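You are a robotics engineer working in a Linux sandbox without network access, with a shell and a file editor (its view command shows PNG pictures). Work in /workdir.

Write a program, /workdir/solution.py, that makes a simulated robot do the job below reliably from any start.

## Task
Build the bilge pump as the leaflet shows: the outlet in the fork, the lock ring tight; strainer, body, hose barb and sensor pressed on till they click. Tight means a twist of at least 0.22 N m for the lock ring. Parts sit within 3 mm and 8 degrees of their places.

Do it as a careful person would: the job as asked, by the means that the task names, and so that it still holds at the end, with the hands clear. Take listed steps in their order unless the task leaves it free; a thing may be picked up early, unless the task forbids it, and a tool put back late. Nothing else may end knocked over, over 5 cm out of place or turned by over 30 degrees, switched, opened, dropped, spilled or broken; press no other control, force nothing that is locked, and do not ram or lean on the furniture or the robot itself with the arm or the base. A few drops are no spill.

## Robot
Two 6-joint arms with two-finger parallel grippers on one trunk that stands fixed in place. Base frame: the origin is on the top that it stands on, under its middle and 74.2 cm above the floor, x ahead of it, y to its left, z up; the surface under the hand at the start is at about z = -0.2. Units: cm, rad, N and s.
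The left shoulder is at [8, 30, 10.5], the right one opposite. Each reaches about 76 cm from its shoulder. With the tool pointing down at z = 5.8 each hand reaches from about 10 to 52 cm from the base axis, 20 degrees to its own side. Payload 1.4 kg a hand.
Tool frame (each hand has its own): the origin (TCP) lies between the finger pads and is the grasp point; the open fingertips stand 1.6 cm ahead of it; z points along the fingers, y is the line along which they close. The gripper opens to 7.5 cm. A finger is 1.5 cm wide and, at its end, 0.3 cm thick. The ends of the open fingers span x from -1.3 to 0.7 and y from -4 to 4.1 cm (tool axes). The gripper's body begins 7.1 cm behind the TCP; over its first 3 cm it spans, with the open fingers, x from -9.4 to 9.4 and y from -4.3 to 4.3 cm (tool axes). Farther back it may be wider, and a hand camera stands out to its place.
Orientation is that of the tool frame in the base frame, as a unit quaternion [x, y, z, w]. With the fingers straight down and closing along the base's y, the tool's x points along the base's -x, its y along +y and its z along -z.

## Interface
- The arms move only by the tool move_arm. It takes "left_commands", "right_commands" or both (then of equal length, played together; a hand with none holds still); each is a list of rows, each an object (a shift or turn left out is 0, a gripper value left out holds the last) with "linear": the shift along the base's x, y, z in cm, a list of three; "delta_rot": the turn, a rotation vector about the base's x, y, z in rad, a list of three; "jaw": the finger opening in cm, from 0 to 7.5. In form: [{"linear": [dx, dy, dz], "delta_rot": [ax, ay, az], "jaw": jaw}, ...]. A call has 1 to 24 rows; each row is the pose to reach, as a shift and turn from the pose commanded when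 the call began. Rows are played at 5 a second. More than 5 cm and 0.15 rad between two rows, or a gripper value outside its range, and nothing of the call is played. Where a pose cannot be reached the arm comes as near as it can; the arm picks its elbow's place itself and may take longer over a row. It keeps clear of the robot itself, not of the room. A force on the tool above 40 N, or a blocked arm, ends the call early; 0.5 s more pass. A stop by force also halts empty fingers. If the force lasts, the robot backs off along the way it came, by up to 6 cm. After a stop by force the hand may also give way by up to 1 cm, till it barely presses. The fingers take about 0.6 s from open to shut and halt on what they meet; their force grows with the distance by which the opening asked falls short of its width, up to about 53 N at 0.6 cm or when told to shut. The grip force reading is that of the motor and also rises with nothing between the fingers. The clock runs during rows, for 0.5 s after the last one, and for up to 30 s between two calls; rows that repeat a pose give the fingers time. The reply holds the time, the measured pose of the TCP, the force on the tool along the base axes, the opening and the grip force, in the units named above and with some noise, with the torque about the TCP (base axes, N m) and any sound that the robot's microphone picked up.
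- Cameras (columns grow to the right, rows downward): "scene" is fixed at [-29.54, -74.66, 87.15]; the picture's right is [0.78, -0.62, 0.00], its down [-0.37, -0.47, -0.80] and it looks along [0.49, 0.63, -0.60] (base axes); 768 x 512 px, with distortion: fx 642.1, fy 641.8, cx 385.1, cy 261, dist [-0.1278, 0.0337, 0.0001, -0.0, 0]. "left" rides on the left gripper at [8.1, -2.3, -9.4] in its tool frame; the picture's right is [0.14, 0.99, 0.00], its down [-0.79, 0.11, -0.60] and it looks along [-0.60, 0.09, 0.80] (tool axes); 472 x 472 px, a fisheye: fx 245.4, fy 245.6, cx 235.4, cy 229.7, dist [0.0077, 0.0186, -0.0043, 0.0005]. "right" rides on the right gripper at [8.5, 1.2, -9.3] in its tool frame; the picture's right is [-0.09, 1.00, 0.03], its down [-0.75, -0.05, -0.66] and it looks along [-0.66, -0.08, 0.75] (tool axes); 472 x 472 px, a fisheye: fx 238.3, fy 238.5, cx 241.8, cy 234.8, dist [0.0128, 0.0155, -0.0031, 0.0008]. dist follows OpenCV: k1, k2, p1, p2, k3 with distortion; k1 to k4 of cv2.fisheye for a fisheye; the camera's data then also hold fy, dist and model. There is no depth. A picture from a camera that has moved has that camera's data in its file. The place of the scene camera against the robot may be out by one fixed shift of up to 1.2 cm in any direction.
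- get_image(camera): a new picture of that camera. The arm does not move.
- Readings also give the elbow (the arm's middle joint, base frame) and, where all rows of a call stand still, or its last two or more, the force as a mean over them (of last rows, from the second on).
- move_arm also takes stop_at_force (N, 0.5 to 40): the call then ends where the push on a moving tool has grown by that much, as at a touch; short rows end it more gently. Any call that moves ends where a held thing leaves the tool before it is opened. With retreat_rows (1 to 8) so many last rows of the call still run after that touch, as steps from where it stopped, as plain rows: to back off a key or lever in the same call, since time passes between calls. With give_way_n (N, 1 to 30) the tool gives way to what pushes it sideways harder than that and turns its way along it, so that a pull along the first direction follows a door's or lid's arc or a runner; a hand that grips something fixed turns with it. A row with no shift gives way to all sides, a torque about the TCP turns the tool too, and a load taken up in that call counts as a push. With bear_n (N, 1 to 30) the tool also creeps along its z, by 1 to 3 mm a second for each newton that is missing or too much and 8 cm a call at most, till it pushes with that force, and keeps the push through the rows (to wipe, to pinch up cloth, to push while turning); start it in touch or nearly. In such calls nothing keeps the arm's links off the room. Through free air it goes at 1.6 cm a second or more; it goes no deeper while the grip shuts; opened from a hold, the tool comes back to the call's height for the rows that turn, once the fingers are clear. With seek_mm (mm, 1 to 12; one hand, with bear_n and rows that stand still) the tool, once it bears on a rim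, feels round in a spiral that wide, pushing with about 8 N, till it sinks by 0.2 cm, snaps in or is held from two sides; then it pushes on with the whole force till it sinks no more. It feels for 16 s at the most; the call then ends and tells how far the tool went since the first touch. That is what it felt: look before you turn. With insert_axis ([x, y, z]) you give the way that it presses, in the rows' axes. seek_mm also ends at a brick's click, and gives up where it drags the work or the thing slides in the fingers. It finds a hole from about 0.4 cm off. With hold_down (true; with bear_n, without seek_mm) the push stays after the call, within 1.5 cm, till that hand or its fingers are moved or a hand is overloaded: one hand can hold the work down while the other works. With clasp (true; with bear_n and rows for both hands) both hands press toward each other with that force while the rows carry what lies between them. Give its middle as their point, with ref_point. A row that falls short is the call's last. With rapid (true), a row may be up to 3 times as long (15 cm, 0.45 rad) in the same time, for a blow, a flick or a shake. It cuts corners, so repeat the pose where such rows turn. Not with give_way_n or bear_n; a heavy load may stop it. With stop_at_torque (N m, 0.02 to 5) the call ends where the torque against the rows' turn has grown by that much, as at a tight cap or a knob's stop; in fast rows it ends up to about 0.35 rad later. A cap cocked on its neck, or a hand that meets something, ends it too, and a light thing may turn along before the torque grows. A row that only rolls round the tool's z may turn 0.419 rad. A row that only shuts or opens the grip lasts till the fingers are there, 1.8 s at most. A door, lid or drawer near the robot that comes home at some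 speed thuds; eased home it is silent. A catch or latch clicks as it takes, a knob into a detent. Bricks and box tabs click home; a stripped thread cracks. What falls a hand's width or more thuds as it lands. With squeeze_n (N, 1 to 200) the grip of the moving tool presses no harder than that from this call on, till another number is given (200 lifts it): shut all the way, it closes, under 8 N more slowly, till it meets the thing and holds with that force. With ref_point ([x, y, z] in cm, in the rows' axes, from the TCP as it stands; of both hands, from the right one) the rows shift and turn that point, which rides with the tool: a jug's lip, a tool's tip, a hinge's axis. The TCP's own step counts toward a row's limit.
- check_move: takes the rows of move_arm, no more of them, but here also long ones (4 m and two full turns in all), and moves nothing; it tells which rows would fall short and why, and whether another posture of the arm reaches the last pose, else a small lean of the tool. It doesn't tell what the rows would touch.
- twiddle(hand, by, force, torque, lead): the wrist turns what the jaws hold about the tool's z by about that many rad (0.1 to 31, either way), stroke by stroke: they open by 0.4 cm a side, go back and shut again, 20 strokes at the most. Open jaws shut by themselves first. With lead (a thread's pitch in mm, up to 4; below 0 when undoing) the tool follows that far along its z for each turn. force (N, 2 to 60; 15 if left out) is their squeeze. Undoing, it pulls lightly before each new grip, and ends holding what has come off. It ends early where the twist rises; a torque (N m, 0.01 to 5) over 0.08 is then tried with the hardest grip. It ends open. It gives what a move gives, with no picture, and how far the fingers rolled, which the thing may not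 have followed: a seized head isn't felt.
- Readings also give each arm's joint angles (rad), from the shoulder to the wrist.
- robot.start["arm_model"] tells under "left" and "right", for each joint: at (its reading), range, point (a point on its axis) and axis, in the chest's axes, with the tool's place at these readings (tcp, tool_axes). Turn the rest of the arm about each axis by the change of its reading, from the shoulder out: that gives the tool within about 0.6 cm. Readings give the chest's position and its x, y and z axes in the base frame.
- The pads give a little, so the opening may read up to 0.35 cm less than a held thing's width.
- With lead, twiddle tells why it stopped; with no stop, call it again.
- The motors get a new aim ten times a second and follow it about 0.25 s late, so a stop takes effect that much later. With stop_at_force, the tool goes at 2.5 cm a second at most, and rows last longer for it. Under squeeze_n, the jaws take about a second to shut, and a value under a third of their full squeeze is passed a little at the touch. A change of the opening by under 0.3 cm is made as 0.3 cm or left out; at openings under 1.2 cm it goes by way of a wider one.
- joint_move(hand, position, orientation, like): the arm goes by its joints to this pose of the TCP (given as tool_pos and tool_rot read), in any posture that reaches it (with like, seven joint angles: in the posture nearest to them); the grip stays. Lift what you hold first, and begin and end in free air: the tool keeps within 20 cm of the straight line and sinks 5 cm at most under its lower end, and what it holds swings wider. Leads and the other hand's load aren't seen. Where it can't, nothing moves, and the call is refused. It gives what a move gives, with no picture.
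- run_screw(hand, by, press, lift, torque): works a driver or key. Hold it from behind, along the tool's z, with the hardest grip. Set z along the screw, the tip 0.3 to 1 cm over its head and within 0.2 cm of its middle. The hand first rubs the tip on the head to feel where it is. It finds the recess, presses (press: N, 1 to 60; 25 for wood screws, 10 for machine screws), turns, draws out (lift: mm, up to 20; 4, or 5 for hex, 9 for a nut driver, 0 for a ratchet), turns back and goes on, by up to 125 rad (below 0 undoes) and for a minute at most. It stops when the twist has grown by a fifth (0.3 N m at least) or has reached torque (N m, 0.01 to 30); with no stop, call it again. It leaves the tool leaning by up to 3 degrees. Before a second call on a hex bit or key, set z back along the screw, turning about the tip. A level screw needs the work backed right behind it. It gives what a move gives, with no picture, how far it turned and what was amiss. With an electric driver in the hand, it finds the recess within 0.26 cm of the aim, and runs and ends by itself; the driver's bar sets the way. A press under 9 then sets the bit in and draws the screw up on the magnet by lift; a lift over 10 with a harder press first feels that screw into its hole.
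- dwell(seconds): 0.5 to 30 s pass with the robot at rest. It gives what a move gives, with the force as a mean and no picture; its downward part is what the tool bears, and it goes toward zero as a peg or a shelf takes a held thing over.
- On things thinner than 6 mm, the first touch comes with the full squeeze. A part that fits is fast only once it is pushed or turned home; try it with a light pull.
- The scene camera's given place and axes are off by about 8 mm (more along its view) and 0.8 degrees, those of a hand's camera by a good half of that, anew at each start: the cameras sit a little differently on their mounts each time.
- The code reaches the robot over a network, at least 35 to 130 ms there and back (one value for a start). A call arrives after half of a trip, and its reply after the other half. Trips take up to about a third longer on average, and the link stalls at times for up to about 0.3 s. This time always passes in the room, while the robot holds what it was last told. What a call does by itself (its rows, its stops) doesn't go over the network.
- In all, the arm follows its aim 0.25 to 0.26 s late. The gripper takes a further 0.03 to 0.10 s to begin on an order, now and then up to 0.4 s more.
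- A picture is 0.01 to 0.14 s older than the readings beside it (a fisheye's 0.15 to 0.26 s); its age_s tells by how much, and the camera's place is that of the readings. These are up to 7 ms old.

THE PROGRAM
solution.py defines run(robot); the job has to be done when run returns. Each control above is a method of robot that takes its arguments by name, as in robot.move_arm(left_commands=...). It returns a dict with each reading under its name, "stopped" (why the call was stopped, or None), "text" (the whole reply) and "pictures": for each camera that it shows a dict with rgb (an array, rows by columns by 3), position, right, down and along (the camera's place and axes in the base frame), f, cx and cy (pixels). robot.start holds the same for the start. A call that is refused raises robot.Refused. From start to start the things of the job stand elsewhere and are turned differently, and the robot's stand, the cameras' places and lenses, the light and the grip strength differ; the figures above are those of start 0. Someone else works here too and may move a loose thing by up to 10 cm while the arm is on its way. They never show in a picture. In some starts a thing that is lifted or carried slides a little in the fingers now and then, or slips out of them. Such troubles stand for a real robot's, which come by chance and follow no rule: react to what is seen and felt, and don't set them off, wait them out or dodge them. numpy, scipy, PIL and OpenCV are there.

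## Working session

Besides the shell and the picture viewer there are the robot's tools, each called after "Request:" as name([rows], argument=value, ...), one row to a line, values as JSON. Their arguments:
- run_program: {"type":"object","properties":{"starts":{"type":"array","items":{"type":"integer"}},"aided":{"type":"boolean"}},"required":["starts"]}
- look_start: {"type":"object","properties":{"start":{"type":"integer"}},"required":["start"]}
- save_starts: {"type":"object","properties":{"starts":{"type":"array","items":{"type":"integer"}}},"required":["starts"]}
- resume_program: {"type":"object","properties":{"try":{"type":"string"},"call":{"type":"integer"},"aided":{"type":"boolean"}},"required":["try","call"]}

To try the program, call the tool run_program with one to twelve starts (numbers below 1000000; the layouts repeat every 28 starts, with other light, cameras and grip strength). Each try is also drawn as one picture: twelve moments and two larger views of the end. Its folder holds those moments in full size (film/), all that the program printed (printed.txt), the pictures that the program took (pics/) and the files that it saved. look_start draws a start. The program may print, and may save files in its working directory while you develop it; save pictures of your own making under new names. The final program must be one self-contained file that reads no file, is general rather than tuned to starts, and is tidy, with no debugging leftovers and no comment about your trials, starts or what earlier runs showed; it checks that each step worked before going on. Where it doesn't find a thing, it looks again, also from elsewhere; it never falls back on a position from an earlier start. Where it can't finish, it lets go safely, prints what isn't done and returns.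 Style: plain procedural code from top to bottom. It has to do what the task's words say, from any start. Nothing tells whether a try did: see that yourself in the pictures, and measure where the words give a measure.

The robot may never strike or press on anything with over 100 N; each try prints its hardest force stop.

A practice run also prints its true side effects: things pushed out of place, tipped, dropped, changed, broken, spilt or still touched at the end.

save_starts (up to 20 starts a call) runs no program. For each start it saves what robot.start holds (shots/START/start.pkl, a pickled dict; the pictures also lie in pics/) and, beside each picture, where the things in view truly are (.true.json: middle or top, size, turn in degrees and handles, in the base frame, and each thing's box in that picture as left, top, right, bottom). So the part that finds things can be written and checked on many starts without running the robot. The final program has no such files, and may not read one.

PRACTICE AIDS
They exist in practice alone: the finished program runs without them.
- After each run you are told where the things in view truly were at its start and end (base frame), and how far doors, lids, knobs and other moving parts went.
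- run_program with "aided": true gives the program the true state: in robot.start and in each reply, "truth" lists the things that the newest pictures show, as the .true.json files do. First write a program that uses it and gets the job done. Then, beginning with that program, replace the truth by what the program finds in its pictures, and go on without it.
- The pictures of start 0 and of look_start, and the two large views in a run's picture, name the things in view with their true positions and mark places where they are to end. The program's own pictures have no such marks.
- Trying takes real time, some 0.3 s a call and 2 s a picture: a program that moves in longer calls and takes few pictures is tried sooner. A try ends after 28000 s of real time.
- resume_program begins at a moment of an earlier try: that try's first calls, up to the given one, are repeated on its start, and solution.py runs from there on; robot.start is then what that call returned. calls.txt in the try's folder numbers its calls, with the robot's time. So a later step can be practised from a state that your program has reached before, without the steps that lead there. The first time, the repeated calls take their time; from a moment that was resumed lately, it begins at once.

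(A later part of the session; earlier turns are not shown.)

```bash
cd /workdir && cat src/75_planning.py
```

```text
# ---------------------------------------------------------------- choosing grasps and ways

def part(seat, entry, catch, grips, turns=24, push=None, lean=0.75, wall=0, soft=False):
    return SimpleNamespace(seat=seat, entry=entry, catch=catch, grips=grips, turns=turns, push=push, lean=lean,
                           wall=wall, soft=soft)


# The parts in the leaflet's order. seat: x and z of its place on the plate; entry: how far above
# that it meets what it goes on; catch: how far above that it stops without a push or a turn;
# grips: height on the part, how far the fingertips reach past that, width there, and the headings
# of the line between the fingers; turns: the number of headings in which it fits; lean: the most
# that the hand may lean; wall: the radius of a ring that is taken by its wall; soft: it squashes.
ROUND = np.arange(24) * np.pi / 12
PARTS = {
    "strainer": part((0, 0.6), 0.33, 0.08, [(1.15, 0.7, 6.0, ROUND)], push="click"),
    "impeller": part((0, 1.4), 1.8, 1.35, [(1.95, 0.65, 1.34, ROUND)], push="tight"),
    "body": part((0, 1.4), 1.0, 0.12, [(4.5, 1.0, 5.2, ROUND[abs(np.sin(ROUND)) > 0.45]), (5.0, 0.7, 5.2, ROUND)],
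                 turns=1, push="click"),
    "seal ring": part((0, 7.0), 0.62, 0.5, [(0.33, 0.15, 0.45, ROUND)], wall=2.42),
    "cartridge": part((0, 5.6), 1.8, 0.05, [(4.2, 1.0, 3.93, ROUND)]),
    "lock ring": part((0, 6.42), 5.6, 0.68, [(1.15, 0.7, 5.95, ROUND)]),
    "insert": part((OUTLET_X, 5.45), 0.8, 0.05, [(1.85, 0.3, 1.17, ROUND), (0.93, 0.4, 2.3, ROUND)], lean=0.4, soft=True),
    "hose barb": part((OUTLET_X, 5.2), 2.6, 0.15, [(3.1, 0.6, 1.9, ROUND), (0.9, 0.6, 3.19, ROUND)], push="click"),
    "sensor": part((CRADLE_X, 0.6), 0.8, 0.12, [(2.6, 1.0, 3.18, ROUND[::12]), (2.6, 1.0, 5.18, ROUND[6::12])],
                   turns=2, push="click")}
SLACK = 1.6  # cm by which the fingers open wider than a part
NO_WAY = SimpleNamespace(cost=np.inf, grasp=None, goal=None, rest=None)


def seat_pose(job, name):
    x, z = PARTS[name].seat
    return shift(x * job.scale, 0, z * job.scale)


def off_seat(job, name, place):
    """The shift from the middle of a part in its seat to its middle at this place."""
    return middle(job, name, place - plate_pose(job.estimate) @ seat_pose(job, name))


def pose_cost(job, arm, T, jaw, maps, rise):
    """How awkward a tool pose is that must be reached from rise cm above; infinite if it can't be."""
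    if np.linalg.norm((T[:3, 3] - arm.points[0])[:2]) > 62:
        return np.inf
    lean, line_of_sight = np.pi - tilt_of(T), np.linspace([0, 0, 2], arm.mount[:3, 3], 9)[4:8]
    cost = crowding(maps, apply(T, hand_points(arm, jaw))) @ [20, 4, 1, 0.15] + 1.5 * lean ** 2 + 0.3 * lean
    cost += crowding(maps, apply(T, line_of_sight) - [0, 0, 1]) @ [2, 0, 1, 0]
    cost += sum(4 * np.exp(-np.square((T - U)[:2] * [3, 3, 3, 0.3]).sum()) for U in job.mishaps)
    if cost > 12:
        return np.inf
    for U in (shift(z=rise) @ T, T):
        q = joints_for(job, arm, U)
        if joint_room(arm, q) < ROOM or q[2] < 0.35:
            return np.inf
        cost += 0.03 / joint_room(arm, q) + 0.08 * q[5] ** 2 + 4 * max(0.95 - q[2], 0)
        if U[0, 3] < 25:
            cost += 1.5 * max(2.4 - self_room(arm, q), 0) ** 2
        if U[1, 3] * arm.side < -8:
            cost += max(5 - arm_room(job, arm, q), 0) ** 2
    cost += crowding(maps, wrist_points(job, arm, q)) @ [20, 4, 1, 0.5]
    return cost if cost < 25 else np.inf


def fingers_fit(job, name, hold, width, jaw):
    """Whether the fingers can close on a part without meeting another piece of it first."""
    x, y, z = corners(job, name, inv(hold)).T
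    swept = (np.abs(y) > width / 2 + 0.3) & (np.abs(y) < jaw / 2 + 0.75 - 0.3 * z)
    return not (swept & (z < 1.55) & (x < 0.75) & (x > 0.87 * z - 1.95)).any()


def grasps(job, name, place, maps):
    """All ways to take a part from this place, the best first."""
    found, wall = [], PARTS[name].wall * job.scale
    leans = {lean: 2 * (lean > 0.6) for lean in (0, 0.18, 0.36, 0.54, 0.7, -0.18, -0.36, -0.5) if abs(lean) < PARTS[name].lean}
    if tilt_of(place) > 0.7:
        leans = dict.fromkeys((0, 0.3, -0.3, 0.55, -0.55, 0.66, -0.66, 0.76, -0.76), 0)
    for rank, (height, depth, width, yaws) in enumerate(PARTS[name].grips):
        width, jaw = width * job.scale, min(width * job.scale + SLACK, 7.5)
        for yaw, side in itertools.product(yaws, {-wall, wall}):
            across = np.array([np.cos(yaw), np.sin(yaw), 0])
            pinch, across = side * across + [0, 0, height * job.scale], place[:3, :3] @ across
            for lean in leans if abs(across[2]) < 0.55 else ():
                R = rot([0, 0, heading(across) - np.pi / 2]) @ rot([np.arcsin(across[2]), 0, 0]) @ rot([0, -lean, 0])
                T = pose(R @ DOWN, apply(place, pinch)) @ shift(-0.05, 0, depth - 1.5 - 0.4 * abs(lean))
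                for arm in job.arms if fingers_fit(job, name, inv(place) @ T, width, jaw) else ():
                    cost = pose_cost(job, arm, T, jaw, maps, 4.5) + 3 * across[2] ** 2 + rank + leans[lean]
                    if cost < np.inf:
                        found.append(SimpleNamespace(arm=arm, hold=inv(place) @ T, pinch=pinch, width=width, jaw=jaw, cost=cost))
    return sorted(found, key=lambda grasp: grasp.cost)


def best_carry(job, options, goals, maps, rise, limit=np.inf):
    """The cheapest pair of one of the grasps and one of the goals, which are pairs of a pose and its cost."""
    best = NO_WAY
    for grasp in options:
        for goal, extra in goals if grasp.cost < min(best.cost - 0.3, limit) else ():
            if (goal @ grasp.hold)[2, 2] < -0.55:
                cost = grasp.cost + extra + pose_cost(job, grasp.arm, goal @ grasp.hold, grasp.jaw - 0.5, maps, rise)
                if cost < best.cost:
                    best = SimpleNamespace(cost=cost, grasp=grasp, goal=goal, rest=None)
    return best


def carry_to_seat(job, name, place, maps):
    """The best carry from this place to the seat. Where there is none, the cost tells how far off one is."""
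    options, turns = grasps(job, name, place, maps), PARTS[name].turns
    seat = plate_pose(job.estimate) @ seat_pose(job, name)
    goals = [(seat @ upright((0, 0, 0), 2 * np.pi * i / turns), 0) for i in range(turns) if tilt_of(place) < 0.7]
    carry = best_carry(job, options[:60], goals, maps, PARTS[name].entry + 1.2)
    if carry.grasp:
        return carry
    cost = min((grasp.cost + 30 * (4 - tilt_of(grasp.hold)) for grasp in options), default=np.inf)
    return SimpleNamespace(cost=cost, grasp=None, goal=None, rest=None)


def free_spots(job, maps):
    """Roomy spots on the table: in reach of each arm, and of both."""
    room = CELL * cv2.distanceTransform(np.uint8(job.bare & (maps[0] < job.estimate[2] + 0.3)), cv2.DIST_L2, 5)
    spots = []
    for away in (reaches(job)[:1], reaches(job)[1:], reaches(job)) * 2:
        merit = (np.minimum(room, 8) - 0.3 * np.maximum(away.max(0) - 29, 0) - 0.6 * np.maximum(23 - away.min(0), 0)
                 - 0.04 * np.linalg.norm(GRID[..., :2] - job.estimate[:2], axis=2))
        merit[(room < 3.5) | (GRID[..., 0] < 15)] = -99
        for spot in spots:
            merit[np.linalg.norm(GRID[..., :2] - spot[:2], axis=2) < 7] = -99
        if merit.max() > 0:
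            spots.append(GRID.reshape(-1, 3)[merit.argmax()] + [0, 0, job.estimate[2]])
    return spots


def carries_to_table(job, name, options, maps, tilt=0.0, turn=0.0):
    """The best carries that leave a part resting in this way on a free spot. It may be let go a little askew."""
    carries = []
    askew = (0, 0.15, 0.3, 0.42) if not tilt and any(tilt_of(grasp.hold) < 2.5 for grasp in options) else (0,)
    for spot, yaws in itertools.product(free_spots(job, maps), ROUND[::2, None] if tilt else [ROUND[::2]]):
        goals = [resting(job, name, spot, yaw, tilt + extra, turn) for yaw in yaws for extra in askew]
        costs = [crowding(maps, corners(job, name, shift(z=0.2) @ goal)) @ [20, 20, 5, 1] + 6 * (tilt_of(goal) - tilt) ** 2
                 for goal in goals]
        carry = best_carry(job, options[:40], [pair for pair in zip(goals, costs) if pair[1] < 5], maps, 3)
        if carry.grasp:
            carry.rest = carry.goal if tilt else upright(np.r_[carry.goal[:2, 3], spot[2]], heading(carry.goal[:, 0]))
            carries.append(carry)
    return sorted(carries, key=lambda carry: carry.cost)


def next_carry(job, name):
    """Where to take a part next: to its seat, or to a spot from which that is easier."""
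    maps, place = height_maps(job, name), job.places[name]
    best = direct = carry_to_seat(job, name, place, maps)
    if direct.cost < 6:
        return direct
    options, turn = grasps(job, name, place, maps), -heading(-place[2]) if tilt_of(place) > 0.7 else 0
    for rest in [(0, turn)] + [rest for rest in RESTS[name] if rest[0] < tilt_of(place) + 0.3]:
        least = direct.cost - 2
        for carry in carries_to_table(job, name, options, maps, *rest):
            if carry.cost < least - 0.5:
                cost = carry.cost + carry_to_seat(job, name, carry.rest, maps).cost
                if cost < least:
                    least, best = cost, carry
        if best.grasp and best.grasp.cost < 4:
            break
    return best
```

```bash
cd /workdir && cat src/70_motion.py
```

```text
# ---------------------------------------------------------------- moving the arms
# A joint follows its aim only once the aim leads by its friction, and pushes back like a spring.

FRICTION = np.array([0.0042, 0.0045, 0.009, 0.0095, 0.0095, 0.0075])
DROOP = np.array([0, -0.0025, -0.0015, 0, 0, 0])
STIFFNESS = np.array([80, 80, 80, 10, 10, 10]) * 100.0  # N cm / rad
ROOM = 0.04  # rad kept from the joints' limits


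class Setback(Exception):
    """A step went wrong and may be tried again."""


def friction(arm, q):
    """The lead that each joint needs; the shoulder's grows with its load."""
    return FRICTION + [0, 0.0075, 0, 0, 0, 0] * np.abs(gravity_levers(arm, q))


def note(job, reply):
    """Takes over the readings of a reply."""
    job.reply = reply
    heard = str(reply.get("heard"))
    job.clicks += heard.count("snap") + heard.count("click") - heard.count("pop")
    for arm in job.arms:
        q = np.array(reply[arm.name + "_joint angles"])[JOINTS]
        T, J = forward(arm, q)
        q += np.linalg.pinv(J[:3]) @ (reply[arm.name + "_tool_pos"] - T[:3, 3])
        arm.play, arm.q = np.clip(arm.play + (q - arm.q) / 0.003, -1, 1), q
        arm.jaw = reply[arm.name + "_gripper_width"]
    debug_reply(job, reply)


def rows_for(arm, aims, jaw=None):
    origin, rows = forward(arm, arm.aim)[0], []
    for aim in aims:
        T = forward(arm, aim)[0]
        rows.append({"linear": (T - origin)[:3, 3].tolist(), "delta_rot": untwist(T @ inv(origin))[3:].tolist()})
        if jaw is not None:
            rows[-1]["jaw"] = float(np.clip(jaw, 0, 7.5))
    return rows


def in_steps(arm, waypoints, pace):
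    """The way through these joint angles, in steps of at most pace cm."""
    path = []
    for a, b in zip(waypoints, waypoints[1:]):
        speeds = np.array([forward(arm, q)[1] @ (b - a) for q in (a, (a + b) / 2, b)])
        count = max(np.linalg.norm(speeds[:, :3], axis=1).max() / pace, np.linalg.norm(speeds[:, 3:], axis=1).max() / 0.135)
        path += list(np.linspace(a, b, int(count) + 2)[1:])
    return path


def last_short_row(reply):
    """The number of the last row that a reply names as falling short, or 0."""
    text = "".join(str(reply[key]) for key in reply if "fall short" in key or "out of reach" in key)
    return max(map(int, re.findall(r"\d+", text.split("(")[0])), default=0)


def play(job, arm, aims, jaw=None, **options):
    """Plays joint aims as rows."""
    aims = in_steps(arm, [arm.aim] + [np.clip(aim, arm.limits[:, 0] + 0.005, arm.limits[:, 1] - 0.005) for aim in aims], 4.5)
    for first in range(0, len(aims), 24):
        chunk = aims[first:first + 24]
        reply = job.robot.move_arm(**{arm.name + "_commands": rows_for(arm, chunk, jaw)}, **options)
        arm.aim = chunk[-1]
        note(job, reply)
        if reply["stopped"] or last_short_row(reply) == len(chunk):
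            if "left the tool" not in str(reply["stopped"]):
                job.mishaps.append(true_tool(arm, job.estimate, aims[-1], 0))
            arm.aim, arm.adrift = arm.q.copy(), True
            raise Setback(reply["stopped"] or "the arm fell short")


def find_aim(job, arm):
    """Finds where the joints are aimed after a stop, as the middle of a small move to and fro."""
    aim, lags = arm.aim, []
    for way in (1, -1):
        play(job, arm, [aim + way * np.array([1, -1, 1, -1, 1, 1]) * (2 * friction(arm, aim) + 0.005)] * 2)
        lags.append(arm.aim - arm.q - DROOP)
    debug("find_aim", np.mean(lags, 0))
    arm.aim, arm.adrift = arm.aim - np.mean(lags, 0), False


def follow(job, arm, waypoints, pace=4.0, jaw=None):
    """Moves through these joint angles, leading each joint by its friction."""
    aims, lead, last = [], np.zeros(6), arm.q
    for goal in waypoints:
        lead = np.clip((goal - last) / 0.002, -1, 1)
        aims += [q + DROOP + lead * friction(arm, q) for q in in_steps(arm, [last, goal], pace)]
        last = goal
    play(job, arm, aims, jaw)
    short = np.linalg.norm((forward(arm, last)[0] - forward(arm, arm.q)[0])[:3, 3])
    if short > 1.3 and np.abs(last - arm.q).max() > 0.02 or any("leant on" in key for key in job.reply):
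        job.mishaps.append(true_tool(arm, job.estimate, last, 0))
        relax(job, arm)
        raise Setback("the arm is blocked")


def posture(job, arm, T):
    q = joints_for(job, arm, T, arm.play)
    if joint_room(arm, q) < 0:
        raise Setback("a pose is out of reach")
    return q


def reach(job, arm, T, pace=1.6, jaw=None):
    """Moves the tool in a straight line."""
    here = tool_pose(job, arm)
    way = untwist(inv(here) @ T)
    poses = [here @ twist(way * k) for k in np.linspace(0, 1, int(np.linalg.norm(way * [1, 1, 1, 11.3, 11.3, 11.3]) / 1.5) + 2)[1:]]
    follow(job, arm, [posture(job, arm, U) for U in poses], pace, jaw)


def line_up(job, arm, point, target, height, tolerance):
    """Brings a point of the tool to where the shoulder alone will lower it by height onto the target.
    Only the three big joints move, each only while it is off. The wrist stays as it is, unless the hand meets something."""
    ways, wrist = np.zeros(3), arm.q[3:]
    for _ in range(7):
        T, J = tool_pose(job, arm), forward(arm, arm.q)[1][:, :3]
        levers = J[:3] + np.cross(J[3:].T, T[:3, :3] @ point).T
        turns = np.linalg.solve(levers, target - apply(T, point)) + [0, height / levers[2, 1], 0]
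        last, ways = ways, np.sign(turns) * (np.linalg.norm(levers * turns, axis=0) > [tolerance, 0.12, 1.3 * tolerance])
        debug("   settle", np.linalg.norm(levers, axis=0) * turns)
        if not ways.any() or np.abs(arm.q[3:] - wrist).max() > 0.016:
            return
        leads = np.where(ways == last, (arm.aim - arm.q - DROOP)[:3], ways * friction(arm, arm.q)[:3])
        play(job, arm, [np.r_[arm.q[:3] + np.abs(ways) * (turns + np.clip(leads, -0.022, 0.022)), wrist] + DROOP] * 2)


def dip(job, arm, depth):
    """Lowers the tool by the shoulder alone."""
    turn = -depth / forward(arm, arm.q)[1][2, 1]
    play(job, arm, [arm.q + DROOP + np.eye(6)[1] * (k * turn + np.sign(turn) * friction(arm, arm.q)[1]) for k in (0.5, 1)])


def pushing(arm, q, point, force):
    """The aim at which this point of the tool, held at the joint angles q, pushes with this force."""
    T, J = forward(arm, q)
    return q + DROOP + J.T @ np.r_[force, np.cross(T[:3, :3] @ point, force)] / STIFFNESS


def relax(job, arm):
    play(job, arm, [arm.q + DROOP])


def grip(job, arm, jaw, squeeze=200):
    play(job, arm, [arm.aim] * 2, jaw, squeeze_n=squeeze)


def take_picture(job, arm):
    time.sleep(0.25)  # a picture is that much older than its readings
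    return dict(job.robot.get_image(camera=arm.name)["pictures"][arm.name], play=arm.play)


def look(job, arm):
    return make_view(arm, take_picture(job, arm))


def hand_points(arm, jaw):
    """Points on the outside of the fingers, the gripper's body and the camera, in the tool frame."""
    points = [(x, side * (jaw / 2 + y * (0.3 + 0.7 * (x - far) / (0.65 - far))), z) for side in (-1, 1)
              for z, far, y in ((1.5, -0.55, 0.3), (0.3, -1.7, 0.5), (-1, -2.9, 0.75), (-2.8, -4.7, 1.6), (-4.6, -6.5, 2.5))
              for x in np.linspace(far, 0.65, 4)]
    points += list(itertools.product((-9.6, -6, -3, 0.4), (-5, -1.7, 1.7, 5), (-5.1, -7.5, -10)))
    points += list(itertools.product((-8.5, -0.5), (-3.5, 0, 3.5), (-13, -17, -21)))
    return np.vstack([points, arm.mount[:3, 3] + list(itertools.product((-1.5, 2.5), (-2, 2), (-2.5, 1.5)))])


def wrist_points(job, arm, q):
    """Points on the motor that stands out behind the wrist, in the base frame."""
    points = list(itertools.product((-14.5, -11.5, -8.5), (-3.3, 0, 3.3), (-13, -16.5, -20)))
    return apply(true_tool(arm, job.estimate, np.r_[q[:4], np.pi / 2, 0], 0), np.array(points))


def crowding(maps, points):
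    """For each of the MARGINS, how deep the points would dip into things."""
    return np.maximum(maps[(slice(None),) + cells(points)] - points[:, 2], 0).max(1)


def raised(arm, q, height):
    """A posture like q with the tool at this height, leaning forward and nearer to mid reach as far as that takes."""
    T = forward(arm, q)[0]
    if T[2, 3] >= height:
        return q
    outward = (T[:3, 3] - arm.points[0]) * [1, 1, 0]
    step = unit(outward) * (1 if np.linalg.norm(outward) < 18 else -0.5)
    for k in range(12):
        R = rot(np.cross(unit(outward), [0, 0, 0.04 * k])) @ T[:3, :3]
        high = inverse(arm, pose(R, np.r_[T[:2, 3], height] + k * step))
        if joint_room(arm, high) > 2 * ROOM and self_room(arm, high) > 2:
            return high
    return raised(arm, q, height - 2)


def tucked_way(arm, a, b):
    """The waypoints between two postures that swing the arm round tucked in."""
    return [np.r_[q[0], arm.tucked[1:5], q[5]] for q in (a, b)]


def reachable(job, arm, T):
    """Asks the robot whether the tool can come down to this pose, and notes the pose as a mishap if not."""
    park(job, but=arm)
    descent = [joints_for(job, arm, shift(z=height) @ T) for height in (4.5, 2.2, 0, -0.3)]
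    descent = [q for q in descent if joint_room(arm, q) > ROOM] + [posture(job, arm, T)]
    way = [arm.aim] + tucked_way(arm, arm.aim, descent[0]) + descent[:1]
    aims = np.vstack([np.linspace(a, b, 5)[1:] for a, b in zip(way, way[1:])] + descent)
    reply = job.robot.check_move(**{arm.name + "_commands": rows_for(arm, aims, None if arm.held else 7.5)})
    if last_short_row(reply) > 12:
        debug("unreachable", T[:3, 3], descent[-1], reply["text"])
        job.mishaps.append(T)
    return last_short_row(reply) <= 12


def park(job, but=None):
    """Draws the hands back from the work, once the table is mapped."""
    for arm in job.arms:
        if arm is not but and job.clutter is not None and (arm.adrift or np.abs(arm.q - arm.rest).max() > 0.15):
            travel_joints(job, arm, arm.rest)


def travel(job, arm, T, jaw=None):
    """Moves the tool to a pose, over everything that stands in the way."""
    park(job, but=arm)
    travel_joints(job, arm, posture(job, arm, T), jaw)


def route_cost(job, arm, waypoints, points, maps):
    """How much closer the wrist and these points of the tool come to things on a route than at its ends."""
    costs = []
    for q in [arm.q] + in_steps(arm, [arm.q] + waypoints, 2):
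        swept = np.vstack([apply(true_tool(arm, job.estimate, q, 0), points), wrist_points(job, arm, q)])
        room = min(arm_room(job, arm, q) - 2, self_room(arm, q))
        costs.append(crowding(maps, swept - [0, 0, 1.5]).sum() + 3 * max(2 - room, 0))
    fading = 0.7 ** np.arange(len(costs))
    return np.maximum(costs - costs[0] * fading - costs[-1] * fading[::-1], 0).sum() + 0.01 * len(costs)


def clearest_route(job, arm, goal, jaw):
    """Waypoints to these joint angles: low or high, straight or with the arm tucked in, and bent round what is left."""
    points, maps = hand_points(arm, jaw), height_maps(job, None)
    if arm.held:
        points = np.vstack([points, corners(job, arm.held.name, arm.held.pose)])
    far = arm.adrift or np.linalg.norm((forward(arm, goal)[0] - forward(arm, arm.q)[0])[:2, 3]) > 4
    routes = []
    for height in points[:, 2].max() + np.array([8, 11, 14.5] if far else [0, 8, 11, 14.5]):
        a, b = raised(arm, arm.q, height), raised(arm, goal, height)
        routes += [[a, b], [a] + tucked_way(arm, a, b) + [b]]
    costs = [route_cost(job, arm, route + [goal], points, maps) for route in routes]
    while min(costs) > 3 and len(routes) < 150:
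        bent = [q + RANDOM.normal(0, 0.15, 6) * (RANDOM.random() < 0.6) for q in routes[np.argmin(costs)]]
        routes.append(list(np.clip(bent, arm.limits[:, 0] + [0, 0, 0.4, 0, 0.3, ROOM], arm.limits[:, 1] - 2 * ROOM)))
        costs.append(route_cost(job, arm, routes[-1] + [goal], points, maps))
    debug_route(costs)
    return routes[np.argmin(costs)] + [goal]


def travel_joints(job, arm, goal, jaw=None):
    route = clearest_route(job, arm, goal, max(arm.jaw, jaw or 0))
    if arm.adrift:
        play(job, arm, route[:1])
        find_aim(job, arm)
    follow(job, arm, route, jaw=jaw)
    arm.adrift = (np.abs(arm.aim - arm.q - DROOP) > friction(arm, arm.q) + 0.015).any()
```

```bash
cd /workdir && head -c 29000 src/80_steps.py
```

```text
# ---------------------------------------------------------------- looking round

# Poses of the left arm: distance from its foot, bearing, height, lean and roll. The right one mirrors them.
SURVEY = [(32, -0.35, 19, 0.35, -0.35), (32, -0.84, 19, 0.35, 0), (24, -0.96, 16, 0.14, 0.7), (19, -1.13, 16, 0.05, -0.44),
          (15, -0.35, 15.5, 0.03, 0), (18, 0.75, 16, 0.05, 0.17), (28, 0.4, 18, 0.3, 0), (28, 0, 17, 0.17, -1.05)]
SECOND_SURVEY = [(30, 0.7, 18, 0.3, 0.6), (34, 0.1, 19, 0.45, 0.3), (34, -0.6, 19, 0.45, 0.7), (30, -1.0, 18, 0.3, -0.9),
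                 (22, -0.6, 16, 0.1, -1.7), (20, -1.2, 16, 0.05, 1.4), (26, -0.2, 16, 0.1, 1.7)]
REST, TUCKED = (25, 0.8, 17, 0.17, 0), (20, 0, 17, 0.45, 0)


def survey_joints(arm, distance, bearing, height, lean, roll):
    T = upright(arm.points[0] * [1, 1, 0], bearing * arm.side) @ pose(rot([0, -lean, 0]), (distance, 0, height))
    return inverse(arm, T @ pose(rot([0, 0, roll * arm.side]) @ DOWN))


def look_round(job, arm, stops):
    """Views of the table from above, with the hand's camera."""
    park(job)
    pictures = []
    for stop in stops:
        follow(job, arm, [survey_joints(arm, *stop)], jaw=7.5)
        pictures.append(take_picture(job, arm))
    follow(job, arm, [arm.rest])
    if arm.wood is None:
        calibrate_camera(arm, pictures)
    return [make_view(arm, picture) for picture in pictures]


def survey(job):
    """Finds the plate and the parts, and maps the table."""
    views, found = [], False
    for stops in (SURVEY, SECOND_SURVEY):
        views += [view for arm in job.arms for view in look_round(job, arm, stops)]
        found = found or find_plate(job, views)
        names = ("cartridge", "sensor", "strainer", "body", "lock ring", "seal ring", "insert", "impeller", "hose barb")
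        if found and all([name in job.places or find_part(job, name, views) for name in names]):
            break
    if not found:
        raise Setback("the plate is not to be seen")
    map_clutter(job, views)


def seek(job, name):
    """Looks for a missing part: from where the hands are, then from one place after another."""
    views = [look(job, arm) for arm in job.arms]
    if find_part(job, name, views, 0.35):
        return
    for stops, least in ((SURVEY, 0.23), (SECOND_SURVEY, 0.18)):
        for arm in job.arms:
            views += look_round(job, arm, stops)
            if find_part(job, name, views, least + 0.05):
                return
        if find_part(job, name, views, least, 0.12):
            return
    raise Setback("it is not to be seen")


def sight_part(job, view, name, sigma=0.5):
    """Refines the place of a loose part; tells whether it is still about where it was."""
    place = job.places[name]
    for guess, wobble in ((settled(job, name, place), 0.01), (place, 0.1)):
        found = fit_loose(job, view, name, [guess], sigma, wobble)
        debug_fit("part " + name, view, [(job.shapes[name], found)], found.place[:3, 3] - place[:3, 3], corners(job, name, found.place)[:, 2].min() - job.estimate[2], tilt_of(found.place))
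        if found.score > 0.15 and found.edges > 0.52:
            job.places[name] = found.place
            return True
    return False


def check_neighbours(job, view, name):
    """Notes the new place of any other part that has been moved from or to the surroundings of this one."""
    eye = inv(camera_pose(view, job.estimate))
    for other in sorted(set(job.places) - {name}):
        points = apply(eye, corners(job, other, job.places[other])[::8])
        near = np.linalg.norm(job.places[other][:2, 3] - job.places[name][:2, 3]) < 16
        if near and in_sight(view, view.hand + placed(surroundings(job, other), eye), points, 2).mean() > 0.8:
            place = job.places[other]
            if fit_loose(job, view, other, [place], 0.6).score < 0.1 and not find_part(job, other, [view]):
                job.places[other] = place


# ---------------------------------------------------------------- taking and putting down

def holding(name, grasp, T):
    """What is known of a part that has the pose T in the tool's frame."""
    return SimpleNamespace(name=name, pose=T, taken=T, pinch=apply(T, grasp.pinch), width=grasp.width, jaw=grasp.jaw)


def pick(job, name, grasp):
    """Takes a part with this grasp, after two looks from close above it; tells whether it came up."""
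    arm, planned = grasp.arm, job.places[name]
    travel(job, arm, shift(z=4.5) @ planned @ grasp.hold, 7.5)
    for height, jaw in ((2.2, grasp.jaw), (0.6, None)):
        view = look(job, arm)
        sight_plate(job, view)
        if not sight_part(job, view, name):
            find_part(job, name, [view])
            raise Setback("it is no longer where it was")
        if np.linalg.norm(untwist(inv(planned) @ job.places[name]) * [1, 1, 1, 5, 5, 5]) > 2:
            raise Setback("it has moved")
        T = job.places[name] @ grasp.hold
        if jaw:
            check_neighbours(job, view, name)
            if pose_cost(job, arm, T, jaw, height_maps(job, name), 0) > max(grasp.cost + 6, 10):
                raise Setback("there is no room for the hand")
        reach(job, arm, shift(z=height + 1.6) @ T, jaw=jaw)
        reach(job, arm, shift(z=height) @ T)
    pinch = apply(inv(grasp.hold), grasp.pinch)
    reach(job, arm, shift(z=0.05) @ T, 0.3)
    line_up(job, arm, pinch, apply(T, pinch), 0, 0.1)
    job.handled.add(name)
    for squeeze in (3, 3) if PARTS[name].soft else (200,):
        grip(job, arm, 0, squeeze)
    if PARTS[name].soft and arm.jaw > grasp.width + 0.4:  # caught by its flange
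        grip(job, arm, grasp.jaw)
        dip(job, arm, -0.3)
        grip(job, arm, 0, 3)
    debug("gripped", name, arm.jaw, grasp.width, job.reply[arm.name + "_gripper_force"], debug_truth(job, 0, name))
    if abs(arm.jaw - grasp.width) > min(0.6, 0.6 * grasp.width):
        job.mishaps.append(T)
        raise Setback("the fingers did not close on it")
    held = inv(tool_pose(job, arm)) @ job.places.pop(name)
    arm.held = holding(name, grasp, shift(y=-apply(held, grasp.pinch)[1]) @ held)
    return lift(job, arm)


def sight_held(job, arm, least=0.3):
    """Finds how the part lies in the fingers, and returns the view."""
    held, view = arm.held, look(job, arm)
    scenery = placed(surroundings(job, held.name), inv(camera_pose(view, job.estimate)))
    A, fits = adjoint(inv(held.taken) @ shift(*held.pinch)), []
    squash = np.clip(0.985 - arm.jaw / held.width, 0, 0.18) * PARTS[held.name].soft
    shape = placed(job.shapes[held.name], pose(np.eye(3) - squash * np.outer(held.taken[1, :3], held.taken[1, :3])))
    for sigmas in ((0.2, 0.08, 0.2, 0.008, 0.015, 0.015), (0.6, 0.2, 0.6, 0.06, 0.2, 0.1)):
        cov = A @ spread(*sigmas) @ A.T
        if squash:  # its size in the picture tells little about its distance
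            ray = np.r_[unit((inv(held.taken) @ arm.mount)[:3, 3]), 0, 0, 0]
            cov = inv(inv(cov) + np.outer(ray, ray) / (0.2 * sigmas[0]) ** 2)
        fits.append(fit(view, shape, [inv(arm.mount) @ held.taken], cov, view.hand, scenery))
        if len(fits) == 1:
            fits.append(fit(view, shape, [inv(arm.mount) @ held.pose], cov, view.hand, scenery, coarse=False))
    found = max(fits[:2], key=lambda trial: trial.score)
    slid = fits[2].score > 1.15 * found.score
    found = fits[2] if slid else found
    debug_fit("held " + held.name, view, [(shape, found)], untwist(inv(held.taken) @ arm.mount @ found.pose), arm.jaw, "SLID" * int(slid))
    if found.edges < least or arm.jaw < 0.5 * held.width:
        raise Setback("it is not held as it should be")
    held.pose = arm.mount @ found.pose
    if slid:
        slide, held.taken = untwist(shift(*-held.pinch) @ held.pose @ inv(held.taken) @ shift(*held.pinch)), held.pose
        if least and np.linalg.norm(slide * [1, 1, 1, 2, 2, 0]) > 0.55:
            raise Setback("it has slid in the fingers")
    view.hand = view.hand + placed(shape, found.pose)
    return view


def gap(job, arm, T):
    """How far the held part is above where it would be at the tool pose T."""
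    debug("   gap", ((tool_pose(job, arm) - T) @ arm.held.pose)[:3, 3], job.reply[arm.name + "_wrist_force"][2], debug_truth(job, 0, arm.held.name))
    return ((tool_pose(job, arm) - T) @ arm.held.pose)[2, 3]


def draw_up(job, arm, height):
    """Raises the tool by this much, or as far as the arm can."""
    T = tool_pose(job, arm)
    for rise in np.arange(height, 0, -1):
        if joint_room(arm, joints_for(job, arm, shift(z=rise) @ T)) > 0.025:
            reach(job, arm, shift(z=rise) @ T)
            break


def release(job, arm, jaw):
    """Opens the fingers this far and draws them up."""
    relax(job, arm)
    grip(job, arm, jaw)
    arm.held = None
    draw_up(job, arm, 3)


def lift(job, arm):
    """Lifts the held part and tells whether it came up. One that sits fast on the pump is pressed home and let go."""
    name, T = arm.held.name, tool_pose(job, arm)
    offset = off_seat(job, name, T @ arm.held.pose)
    if np.linalg.norm(offset) > 2 or not holds_fast(job, arm):
        draw_up(job, arm, 4)
        return True
    if PARTS[name].push:
        press(job, arm, shift(z=-offset[2]) @ T)
    job.places[name] = tool_pose(job, arm) @ arm.held.pose
    release(job, arm, arm.held.jaw - 0.5)
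    return False


def put_down(job, arm, goal, rest):
    """Sets the held part on the table at the goal; from there it settles into the pose rest."""
    name = arm.held.name
    travel(job, arm, shift(z=2.5) @ goal @ inv(arm.held.pose))
    sight_plate(job, sight_held(job, arm, 0))
    T = shift(z=job.estimate[2] - corners(job, name, goal)[:, 2].min()) @ goal @ inv(arm.held.pose)
    for height in np.arange(0.5, -1, -0.25):
        reach(job, arm, shift(z=height) @ T)
        if gap(job, arm, T) > height + (0.25 if height < 0.1 else 0.6):
            break
    job.places[name] = rest
    release(job, arm, arm.held.jaw - 0.5)


# ---------------------------------------------------------------- fitting a part

def aim_at_seat(job, arm):
    """The tool pose that puts the held part in its seat, from one picture of both."""
    name, view = arm.held.name, sight_held(job, arm)
    found = sight_plate(job, view)
    seat = (camera_pose(view, job.estimate) @ found.pose if found else plate_pose(job.estimate)) @ seat_pose(job, name)
    debug_fit("plate", view, [(pump_solids(job), found)], untwist(inv(plate_pose(job.estimate) @ seat_pose(job, name)) @ seat), job.scale)
    debug("   offset", untwist(inv(seat) @ tool_pose(job, arm) @ arm.held.pose)[:3], debug_truth(job, view, name))
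    yaw, turns = heading((inv(seat) @ tool_pose(job, arm) @ arm.held.pose)[:, 0]), PARTS[name].turns
    if turns < 3:
        yaw = round(yaw * turns / (2 * np.pi)) * 2 * np.pi / turns
    return seat @ upright((0, 0, 0), yaw) @ inv(arm.held.pose)


def stir(job, arm, T):
    """Rubs the held part round under a light push, ever harder, and tells whether it slipped off the rim that held it up."""
    point, height = arm.held.pose[:3, 3], gap(job, arm, T)
    for force, yaw in ((1.3, 0), (2, 0.025), (2.6, -0.025), (3.1, 0.05), (3.5, -0.05)):
        q = posture(job, arm, shift(z=height) @ T @ arm.held.pose @ upright((0, 0, 0), yaw) @ inv(arm.held.pose))
        forces = [(force * np.cos(angle), force * np.sin(angle), -4) for angle in 3 * force + np.arange(7)]
        debug("   stir", force)
        play(job, arm, [pushing(arm, q, point, push) for push in forces + [(0, 0, -4)]])
        if np.linalg.norm(apply(tool_pose(job, arm) - T, point)[:2]) > 0.45:
            break
        if gap(job, arm, T) < height - 0.2:
            return True
    return False


def lower(job, arm, T, catch):
    """Lowers the held part to catch above the tool pose T; tells whether it got there."""
    height, step, rubber = gap(job, arm, T), 0.55, PARTS[arm.held.name].soft or PARTS[arm.held.name].wall
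    while height > catch + 0.15:
        goal = max(height - step, catch - 0.25)
        reach(job, arm, shift(z=goal) @ T, 0.4)
        if gap(job, arm, T) > max(height - 0.17, catch + 0.15) and (rubber or not stir(job, arm, T)):
            return False
        height, step = gap(job, arm, T), 0.8 if goal > 2.5 else 0.55
    return True


def press(job, arm, T):
    """Pushes the held part down ever harder, until it clicks or is home; tells whether it is."""
    point, clicks = arm.held.pose[:3, 3], job.clicks
    start, push = shift(z=-gap(job, arm, T)) @ tool_pose(job, arm), PARTS[arm.held.name].push
    for force in (9, 15, 19, 23, 26, 29, 32):
        play(job, arm, [pushing(arm, posture(job, arm, shift(z=max(gap(job, arm, T), -0.4)) @ start), point, (0, 0, -force))] * 2)
        if job.clicks > clicks or push == "tight" and gap(job, arm, T) < -0.1:
            break
    follow(job, arm, [posture(job, arm, shift(z=max(gap(job, arm, T), 0)) @ start)])
    return gap(job, arm, T) < 0.2


def holds_fast(job, arm):
    """Whether the held part stays down under a light pull."""
    T, give = tool_pose(job, arm), (forward(arm, arm.q)[1][2] ** 2 / STIFFNESS).sum()
    reach(job, arm, shift(z=np.clip(4 * give, 0.7, 1.15)) @ T)
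    return gap(job, arm, T) < 0.35


def install(job, arm, goal):
    """Brings the held part into its seat and lets go of it."""
    name, clicks = arm.held.name, job.clicks
    entry, catch, push = PARTS[name].entry * job.scale, PARTS[name].catch * job.scale, PARTS[name].push
    travel(job, arm, shift(z=entry + 1.2) @ goal @ inv(arm.held.pose))
    T = aim_at_seat(job, arm)
    for ahead, aside in ((0, 0), (0, 0), (0.12, 0), (-0.12, 0), (0, 0.11), (0, -0.11), (0.22, 0), (-0.22, 0)):
        reach(job, arm, shift(z=entry + 0.4) @ T)
        T = aim_at_seat(job, arm)
        T = shift(*rot([0, 0, heading((T - T @ arm.mount)[:, 3])]) @ [ahead, aside, 0]) @ T
        point = arm.held.pose[:3, 3]
        line_up(job, arm, point, apply(shift(z=entry) @ T, point), 0.25, 0.05)
        dip(job, arm, 0.45)
        if not lower(job, arm, T, catch) and not ((push or name == "lock ring") and holds_fast(job, arm)):
            continue
        home = not push or job.clicks > clicks or press(job, arm, T)
        if job.clicks > clicks or home and push != "click" or (home or push == "tight") and holds_fast(job, arm):
            job.places[name], job.clicks = T @ arm.held.pose, max(job.clicks, clicks + (push == "click"))
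            release(job, arm, arm.held.jaw - 0.5)
            return
    raise Setback("it does not go in")


def seated(job, arm, name, tilt=0.12):
    """Whether a picture shows the part in its seat, tilted by no more than this."""
    view = look(job, arm)
    plate = sight_plate(job, view)
    plate = plate.pose if plate else inv(camera_pose(view, job.estimate)) @ plate_pose(job.estimate)
    seat, scenery = plate @ seat_pose(job, name), placed(pump_solids(job), plate)
    found = fit(view, job.shapes[name], [seat], spread(0.3, 0.3, 0.3, 0.03, 0.03, 0.01), view.hand, scenery)
    error = inv(seat) @ found.pose
    debug_fit("seated " + name, view, [(job.shapes[name], found)], untwist(error), debug_truth(job, view, name))
    job.places[name] = camera_pose(view, job.estimate) @ found.pose
    return found.score > 0.12 and np.linalg.norm(middle(job, name, found.pose - seat)) < 0.3 and tilt_of(error) < tilt


def straddle(job, name, grasp, above):
    """Brings the open fingers round a part that is this far above its seat."""
    hold = shift(z=above) @ seat_pose(job, name) @ grasp.hold
    travel(job, grasp.arm, shift(z=4.5) @ plate_pose(job.estimate) @ hold, grasp.jaw + 0.6)
    reach(job, grasp.arm, shift(z=2) @ plate_pose(job.estimate) @ hold)
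    sight_plate(job, look(job, grasp.arm))
    reach(job, grasp.arm, plate_pose(job.estimate) @ hold)


def centre_ring(job, arm):
    """Closes the fingers lightly on the body, from one side after another, till the seal ring lies flat round its lip."""
    body = plate_pose(job.estimate) @ shift(z=0.7) @ seat_pose(job, "body")
    options, lines = grasps(job, "body", body, height_maps(job, "seal ring")), []
    for attempt in range(6 if options else 0):
        grasp = min(options, key=lambda option: option.cost + 2 * (option.arm is not arm)
                    + sum(8 * 0.25 ** age * (option.hold[:3, 1] @ line) ** 2 for age, line in enumerate(lines)))
        arm, lines = grasp.arm, [grasp.hold[:3, 1]] + lines
        straddle(job, "body", grasp, 0.7)
        grip(job, arm, 0, 10)
        debug("   centre", heading(grasp.hold[:, 1]), arm.jaw, debug_truth(job, 0, "seal ring"))
        release(job, arm, 7.5)
        if attempt and seated(job, arm, "seal ring", 0.045):
            break
    return arm


# ---------------------------------------------------------------- screwing the lock ring down

PITCH, STEP, TIGHT = 0.28, np.pi / 12, 0.5  # cm a turn, rad a move, N m


def best_stroke(job, ring):
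    """The grasp on the ring from which it can be turned farthest, and by how many steps."""
    maps, strokes = height_maps(job, "lock ring"), []
    for grasp in grasps(job, "lock ring", ring, maps):
        costs = [pose_cost(job, grasp.arm, ring @ upright((0, 0, -0.5), -k * STEP) @ grasp.hold, 7.5, maps, 1) for k in range(10)]
        strokes += [(max(costs[:steps + 1]) - 0.3 * steps, steps, grasp) for steps in range(2, 10)]
    cost, steps, grasp = min(strokes, key=lambda stroke: stroke[0], default=(np.inf, 0, None))
    if cost == np.inf:
        raise Setback("there is no room to turn it")
    return grasp, steps


def twisting(arm):
    """The clockwise twist of the wrist beyond its own friction, in N m."""
    return (arm.side * (arm.q[5] - arm.aim[5]) - FRICTION[5]) * STIFFNESS[5] / 100


def tighten(job):
    """Turns the lock ring down, stroke by stroke, until it is tight."""
    name, turned = "lock ring", 0
    top = PARTS[name].catch * job.scale - 0.15
    grasp, steps = best_stroke(job, plate_pose(job.estimate) @ shift(z=top) @ seat_pose(job, name))
    arm = grasp.arm

    def at(angle):
        height = max(top - PITCH * (turned + angle) / (2 * np.pi), 0) - 0.1
        return plate_pose(job.estimate) @ seat_pose(job, name) @ upright((0, 0, height), -angle) @ grasp.hold

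    straddle(job, name, grasp, top - 0.1)
    while turned < 30:
        grip(job, arm, 0)
        if abs(arm.jaw - grasp.width) > 0.4:
            raise Setback("the fingers did not close on it")
        angle = 0
        while angle < steps * STEP - 0.01 and twisting(arm) < TIGHT:
            pace = 0.25 if twisting(arm) > 0.35 * TIGHT else 0.5 if turned + angle > 9 else 1
            angle = min(angle + pace * STEP, steps * STEP)
            reach(job, arm, at(angle), 4)
            debug("   turn", turned + angle, twisting(arm), job.reply[arm.name + "_torque"][2], untwist(inv(at(angle)) @ tool_pose(job, arm))[:3], debug_truth(job, 0, name))
        if twisting(arm) >= TIGHT:
            release(job, arm, 7.5)
            return arm
        relax(job, arm)
        grip(job, arm, 7.5)
        turned += angle
        follow(job, arm, [posture(job, arm, at(back)) for back in np.linspace(angle, 0, 2 * steps + 1)[1:]])
    raise Setback("its thread does not take")


# ---------------------------------------------------------------- the job

def in_the_way(job, name, place, margin):
    """The other loose part that is nearest to this one at this place, if it is within the margin."""
    points = corners(job, name, place)[::3, None, :2]
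    gaps = {other: np.linalg.norm(corners(job, other, T)[::3, :2] - points, axis=2).min()
            for other, T in job.places.items() if other != name}
    return [other for other in sorted(gaps, key=gaps.get) if gaps[other] < margin]


def hemmed_in(job):
    """The parts that are much easier to take now than once the pump has grown beside them."""
    names = []
    for i, name in enumerate(PARTS):
        if name in set(job.places) - job.handled and np.linalg.norm(job.places[name][:2, 3] - job.estimate[:2]) < 15:
            grown = SimpleNamespace(**dict(vars(job), built={other: seat_pose(job, other) for other in list(PARTS)[:i]}, places={}))
            now, later = (min([grasp.cost for grasp in grasps(job, name, job.places[name], height_maps(state, name))] + [20])
                          for state in (job, grown))
            names += [name] * int(later > now + 3)
    return names


def feasible(job, name, carry):
    return all(reachable(job, carry.grasp.arm, T @ carry.grasp.hold) for T in (job.places[name], carry.goal))


def move_aside(job, names):
    """Puts the first of these parts that can be moved on a free spot."""
    for name in names:
        maps, place = height_maps(job, name), job.places[name]
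        rest = (tilt_of(place), -heading(-place[2])) if tilt_of(place) > 0.7 else (0, 0)
        for carry in carries_to_table(job, name, grasps(job, name, place, maps), height_maps(job, None), *rest):
            if feasible(job, name, carry):
                if pick(job, name, carry.grasp):
                    put_down(job, carry.grasp.arm, carry.goal, carry.rest)
                return True
    return False


def finish(job, arm, name):
    """Does what is left to do with a part that has been let go on its seat, and checks that it sits there."""
    if name == "seal ring":
        arm = centre_ring(job, arm)
    if name == "lock ring":
        arm = tighten(job)
    clicked = PARTS[name].push == "click" and job.clicks > clicks_due(job)
    if not (seated(job, arm, name) or clicked):
        raise Setback("it does not sit as it should")
    return True


def fit_part(job, name):
    """One carry of a part towards its seat; tells whether it sits there now."""
    if name not in job.places:
        seek(job, name)
    if name == "seal ring" and np.linalg.norm(off_seat(job, name, job.places[name])[:2]) < 0.35:
        return finish(job, job.arms[0], name)
    seat = plate_pose(job.estimate) @ seat_pose(job, name)
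    if PARTS[name].seat[1] < 2 and move_aside(job, in_the_way(job, name, seat, 0.8)):
        return False
    if name == "body" and move_aside(job, hemmed_in(job)):
        return False
    for _ in range(10):
        carry = next_carry(job, name)
        if not carry.grasp or feasible(job, name, carry):
            break
    debug("=====", name, carry.grasp and carry.grasp.arm.name, carry.cost, job.places[name][:3, 3], None if carry.rest is None else (carry.rest[:2, 3], tilt_of(carry.goal)))
    if carry.cost > 10 and move_aside(job, in_the_way(job, name, job.places[name], 3) + in_the_way(job, name, seat, 3)):
        return False
    if not carry.grasp:
        del job.places[name]
        raise Setback("there is no way to take it")
    arm = carry.grasp.arm
    if pick(job, name, carry.grasp):
        if carry.rest is not None:
            put_down(job, arm, carry.goal, carry.rest)
            return False
        install(job, arm, carry.goal)
    return finish(job, arm, name)


def clicks_due(job):
    return sum(PARTS[name].push == "click" for name in job.built)


def press_again(job):
    """Presses on what is built for as long as a click is missing."""
    stack = [name for name in ("strainer", "body", "cartridge", "lock ring") if name in job.built]
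    for name in stack[-1:] * 2 + [name for name in ("hose barb", "sensor") if name in job.built]:
        seat = plate_pose(job.estimate) @ seat_pose(job, name)
        for grasp in grasps(job, name, seat, height_maps(job, name))[:1] if job.clicks < clicks_due(job) else ():
            straddle(job, name, grasp, 0)
            grip(job, grasp.arm, 0)
            if abs(grasp.arm.jaw - grasp.width) > 0.6:
                raise Setback("the " + name + " has come off")
            grasp.arm.held = holding(name, grasp, inv(grasp.hold))
            press(job, grasp.arm, tool_pose(job, grasp.arm))
            release(job, grasp.arm, grasp.jaw)


def free_hand(job, arm):
    """Gets a hand clear after a setback: what it holds goes back on the table."""
    held = arm.held
    if held and arm.jaw > 0.5 * held.width and lift(job, arm):
        grasp = SimpleNamespace(arm=arm, hold=inv(held.pose), jaw=held.jaw, cost=0)
        for rest in [(0, 0)] + RESTS[held.name]:
            for carry in carries_to_table(job, held.name, [grasp], height_maps(job, None), *rest):
                if reachable(job, arm, carry.goal @ grasp.hold):
                    return put_down(job, arm, carry.goal, carry.rest)
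    if arm.jaw < 7:
        release(job, arm, min(arm.jaw + 1.2, 7.5))
        grip(job, arm, 7.5)


def recover(job):
    for arm in job.arms:
        for _ in range(3):
            try:
                free_hand(job, arm)
                break
            except (Setback, job.robot.Refused) as setback:
                print("Freeing the", arm.name, "hand:", setback)


def build_in(job, name):
    """Fits a part, trying again after setbacks unless the same one keeps coming."""
    setbacks = []
    for _ in range(14):
        debug_checkpoint(job, name)
        try:
            press_again(job)
            if fit_part(job, name):
                job.built[name] = seat_pose(job, name)
                del job.places[name]
                return
        except (Setback, job.robot.Refused) as setback:
            print("The " + name + ":", setback)
            debug("SETBACK", name, setback)
            recover(job)
            setbacks.append(str(setback))
            if setbacks.count(str(setback)) > 3:
                break
    raise Setback("the " + name + " could not be fitted")


def run(robot):
    arms = [make_arm(robot.start, name, 5 + i * ERROR_SIGMAS.size) for i, name in enumerate(("left", "right"))]
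    for arm in arms:
        arm.rest, arm.tucked = survey_joints(arm, *REST), survey_joints(arm, *TUCKED)
    sigmas = np.r_[5, 5, 0.8, 0.3, 0.04, ERROR_SIGMAS.ravel(), ERROR_SIGMAS.ravel()]
    job = SimpleNamespace(robot=robot, arms=arms, places={}, built={}, handled=set(), mishaps=[], clicks=0, clutter=None,
                          estimate=np.zeros(len(sigmas)), cov=np.diag(sigmas ** 2))
    job.estimate[2] = -0.4
    set_scale(job)
    debug_resume(job)
    try:
        survey(job)
        for name in PARTS:
            build_in(job, name)
        press_again(job)
    except (Setback, robot.Refused) as setback:
        print("Stopped:", setback)
        recover(job)
    try:
        park(job)
    except (Setback, robot.Refused) as setback:
        print("The hands could not be drawn back:", setback)
    missing = [name for name in PARTS if name not in job.built]
    if missing:
        print("Not fitted:", ", ".join(missing))
    if job.clicks < clicks_due(job):
        print("A part has popped off and has not clicked home again.")
    elif not missing:
        print("The pump is built.")
```

```bash
cd /workdir && tail -c +29001 src/80_steps.py; cat dev/off.py; cat dev/lg.sh; cat dev/build.sh
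```

```text
__name__='x';exec(open('/workdir/dev/t4.py').read())
import json
np.set_printoptions(precision=2,legacy='1.25')
def debug_fit(*a):pass
def debug_truth(*a):pass
def cks(run):return sorted(int(f.split('ck')[-1][:-4]) for f in glob.glob(f'/workdir/runs/{run}/ck*.pkl'))
def load(run,ck=None):
    job=SimpleNamespace(**pickle.load(open(f'/workdir/runs/{run}/ck{ck or cks(run)[0]}.pkl','rb'))[0]);set_scale(job);return job
def pics(run):return list(zip([int(l.split()[0]) for l in open(f'/workdir/runs/{run}/calls.txt') if 'get_image' in l],[f for n,f in pics_(run)]))
def pics_(run):return sorted((int(os.path.basename(f).split('_')[0]),f) for f in glob.glob(f'/workdir/runs/{run}/pics/*.png') if 'scene' not in f and '/000_' not in f)
def view_of(job,f,jaw=7.5):
    arm=job.arms['right' in f];p=json.load(open(f[:-4]+'.json'));p['rgb']=cv2.imread(f)[...,::-1].copy();p['play']=np.zeros(6);arm.jaw=jaw
    return make_view(arm,p)
_load=load
def load(*a):
    job=_load(*a)
    for x in job.arms:x.rest,x.tucked=survey_joints(x,*REST),survey_joints(x,*TUCKED)
    return job
def picture_of(f):
    p=json.load(open(f[:-4]+'.json'));p['rgb']=cv2.imread(f)[...,::-1].copy();p['play']=np.zeros(6);return p
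def fresh(run,n=16):
    "job + views from the first n pictures of a run without checkpoints (needs save_starts of that start)"
    start=pickle.load(open(f"/workdir/shots/{run.split('start')[1]}/start.pkl",'rb'))
    arms=[make_arm(start,name,5+i*ERROR_SIGMAS.size) for i,name in enumerate(("left","right"))]
    for x in arms:x.rest,x.tucked=survey_joints(x,*REST),survey_joints(x,*TUCKED)
    sigmas=np.r_[5,5,0.8,0.3,0.04,ERROR_SIGMAS.ravel(),ERROR_SIGMAS.ravel()]
    job=SimpleNamespace(arms=arms,places={},built={},handled=set(),mishaps=[],clicks=0,clutter=None,estimate=np.zeros(len(sigmas)),cov=np.diag(sigmas**2))
    job.estimate[2]=-.4;set_scale(job);F=[f for _,f in pics_(run)][:n]
    for a in arms:calibrate_camera(a,[picture_of(f) for f in F if a.name in f][:len(SURVEY)])
    views=[view_of(job,f) for f in F];find_plate(job,views[:2*len(SURVEY)]);return job,views
#!/bin/bash
# lg.sh RUN [exclude-regex]
grep -v "${2:-settle\|plate c}" /workdir/runs/$1/log.txt | sed "s/  */ /g; s/\[ /[/g; s/ \]/]/g; s/'TRUE', //; s/\b0\././g; s/, /,/g" | uniq | cut -c1-${3:-150}
#!/bin/bash
# dev build: with debug hooks (+ optional experiment file). final: ./dev/build.sh final
cd /workdir
if [ "$1" = final ]; then cat src/*.py | grep -v '^ *debug' > solution.py; else (echo "import os;os.environ['OMP_NUM_THREADS']=os.environ['OPENBLAS_NUM_THREADS']='1'"; cat src/*.py dev/debug.py $1) > solution.py; fi
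python3 -m py_compile solution.py
```

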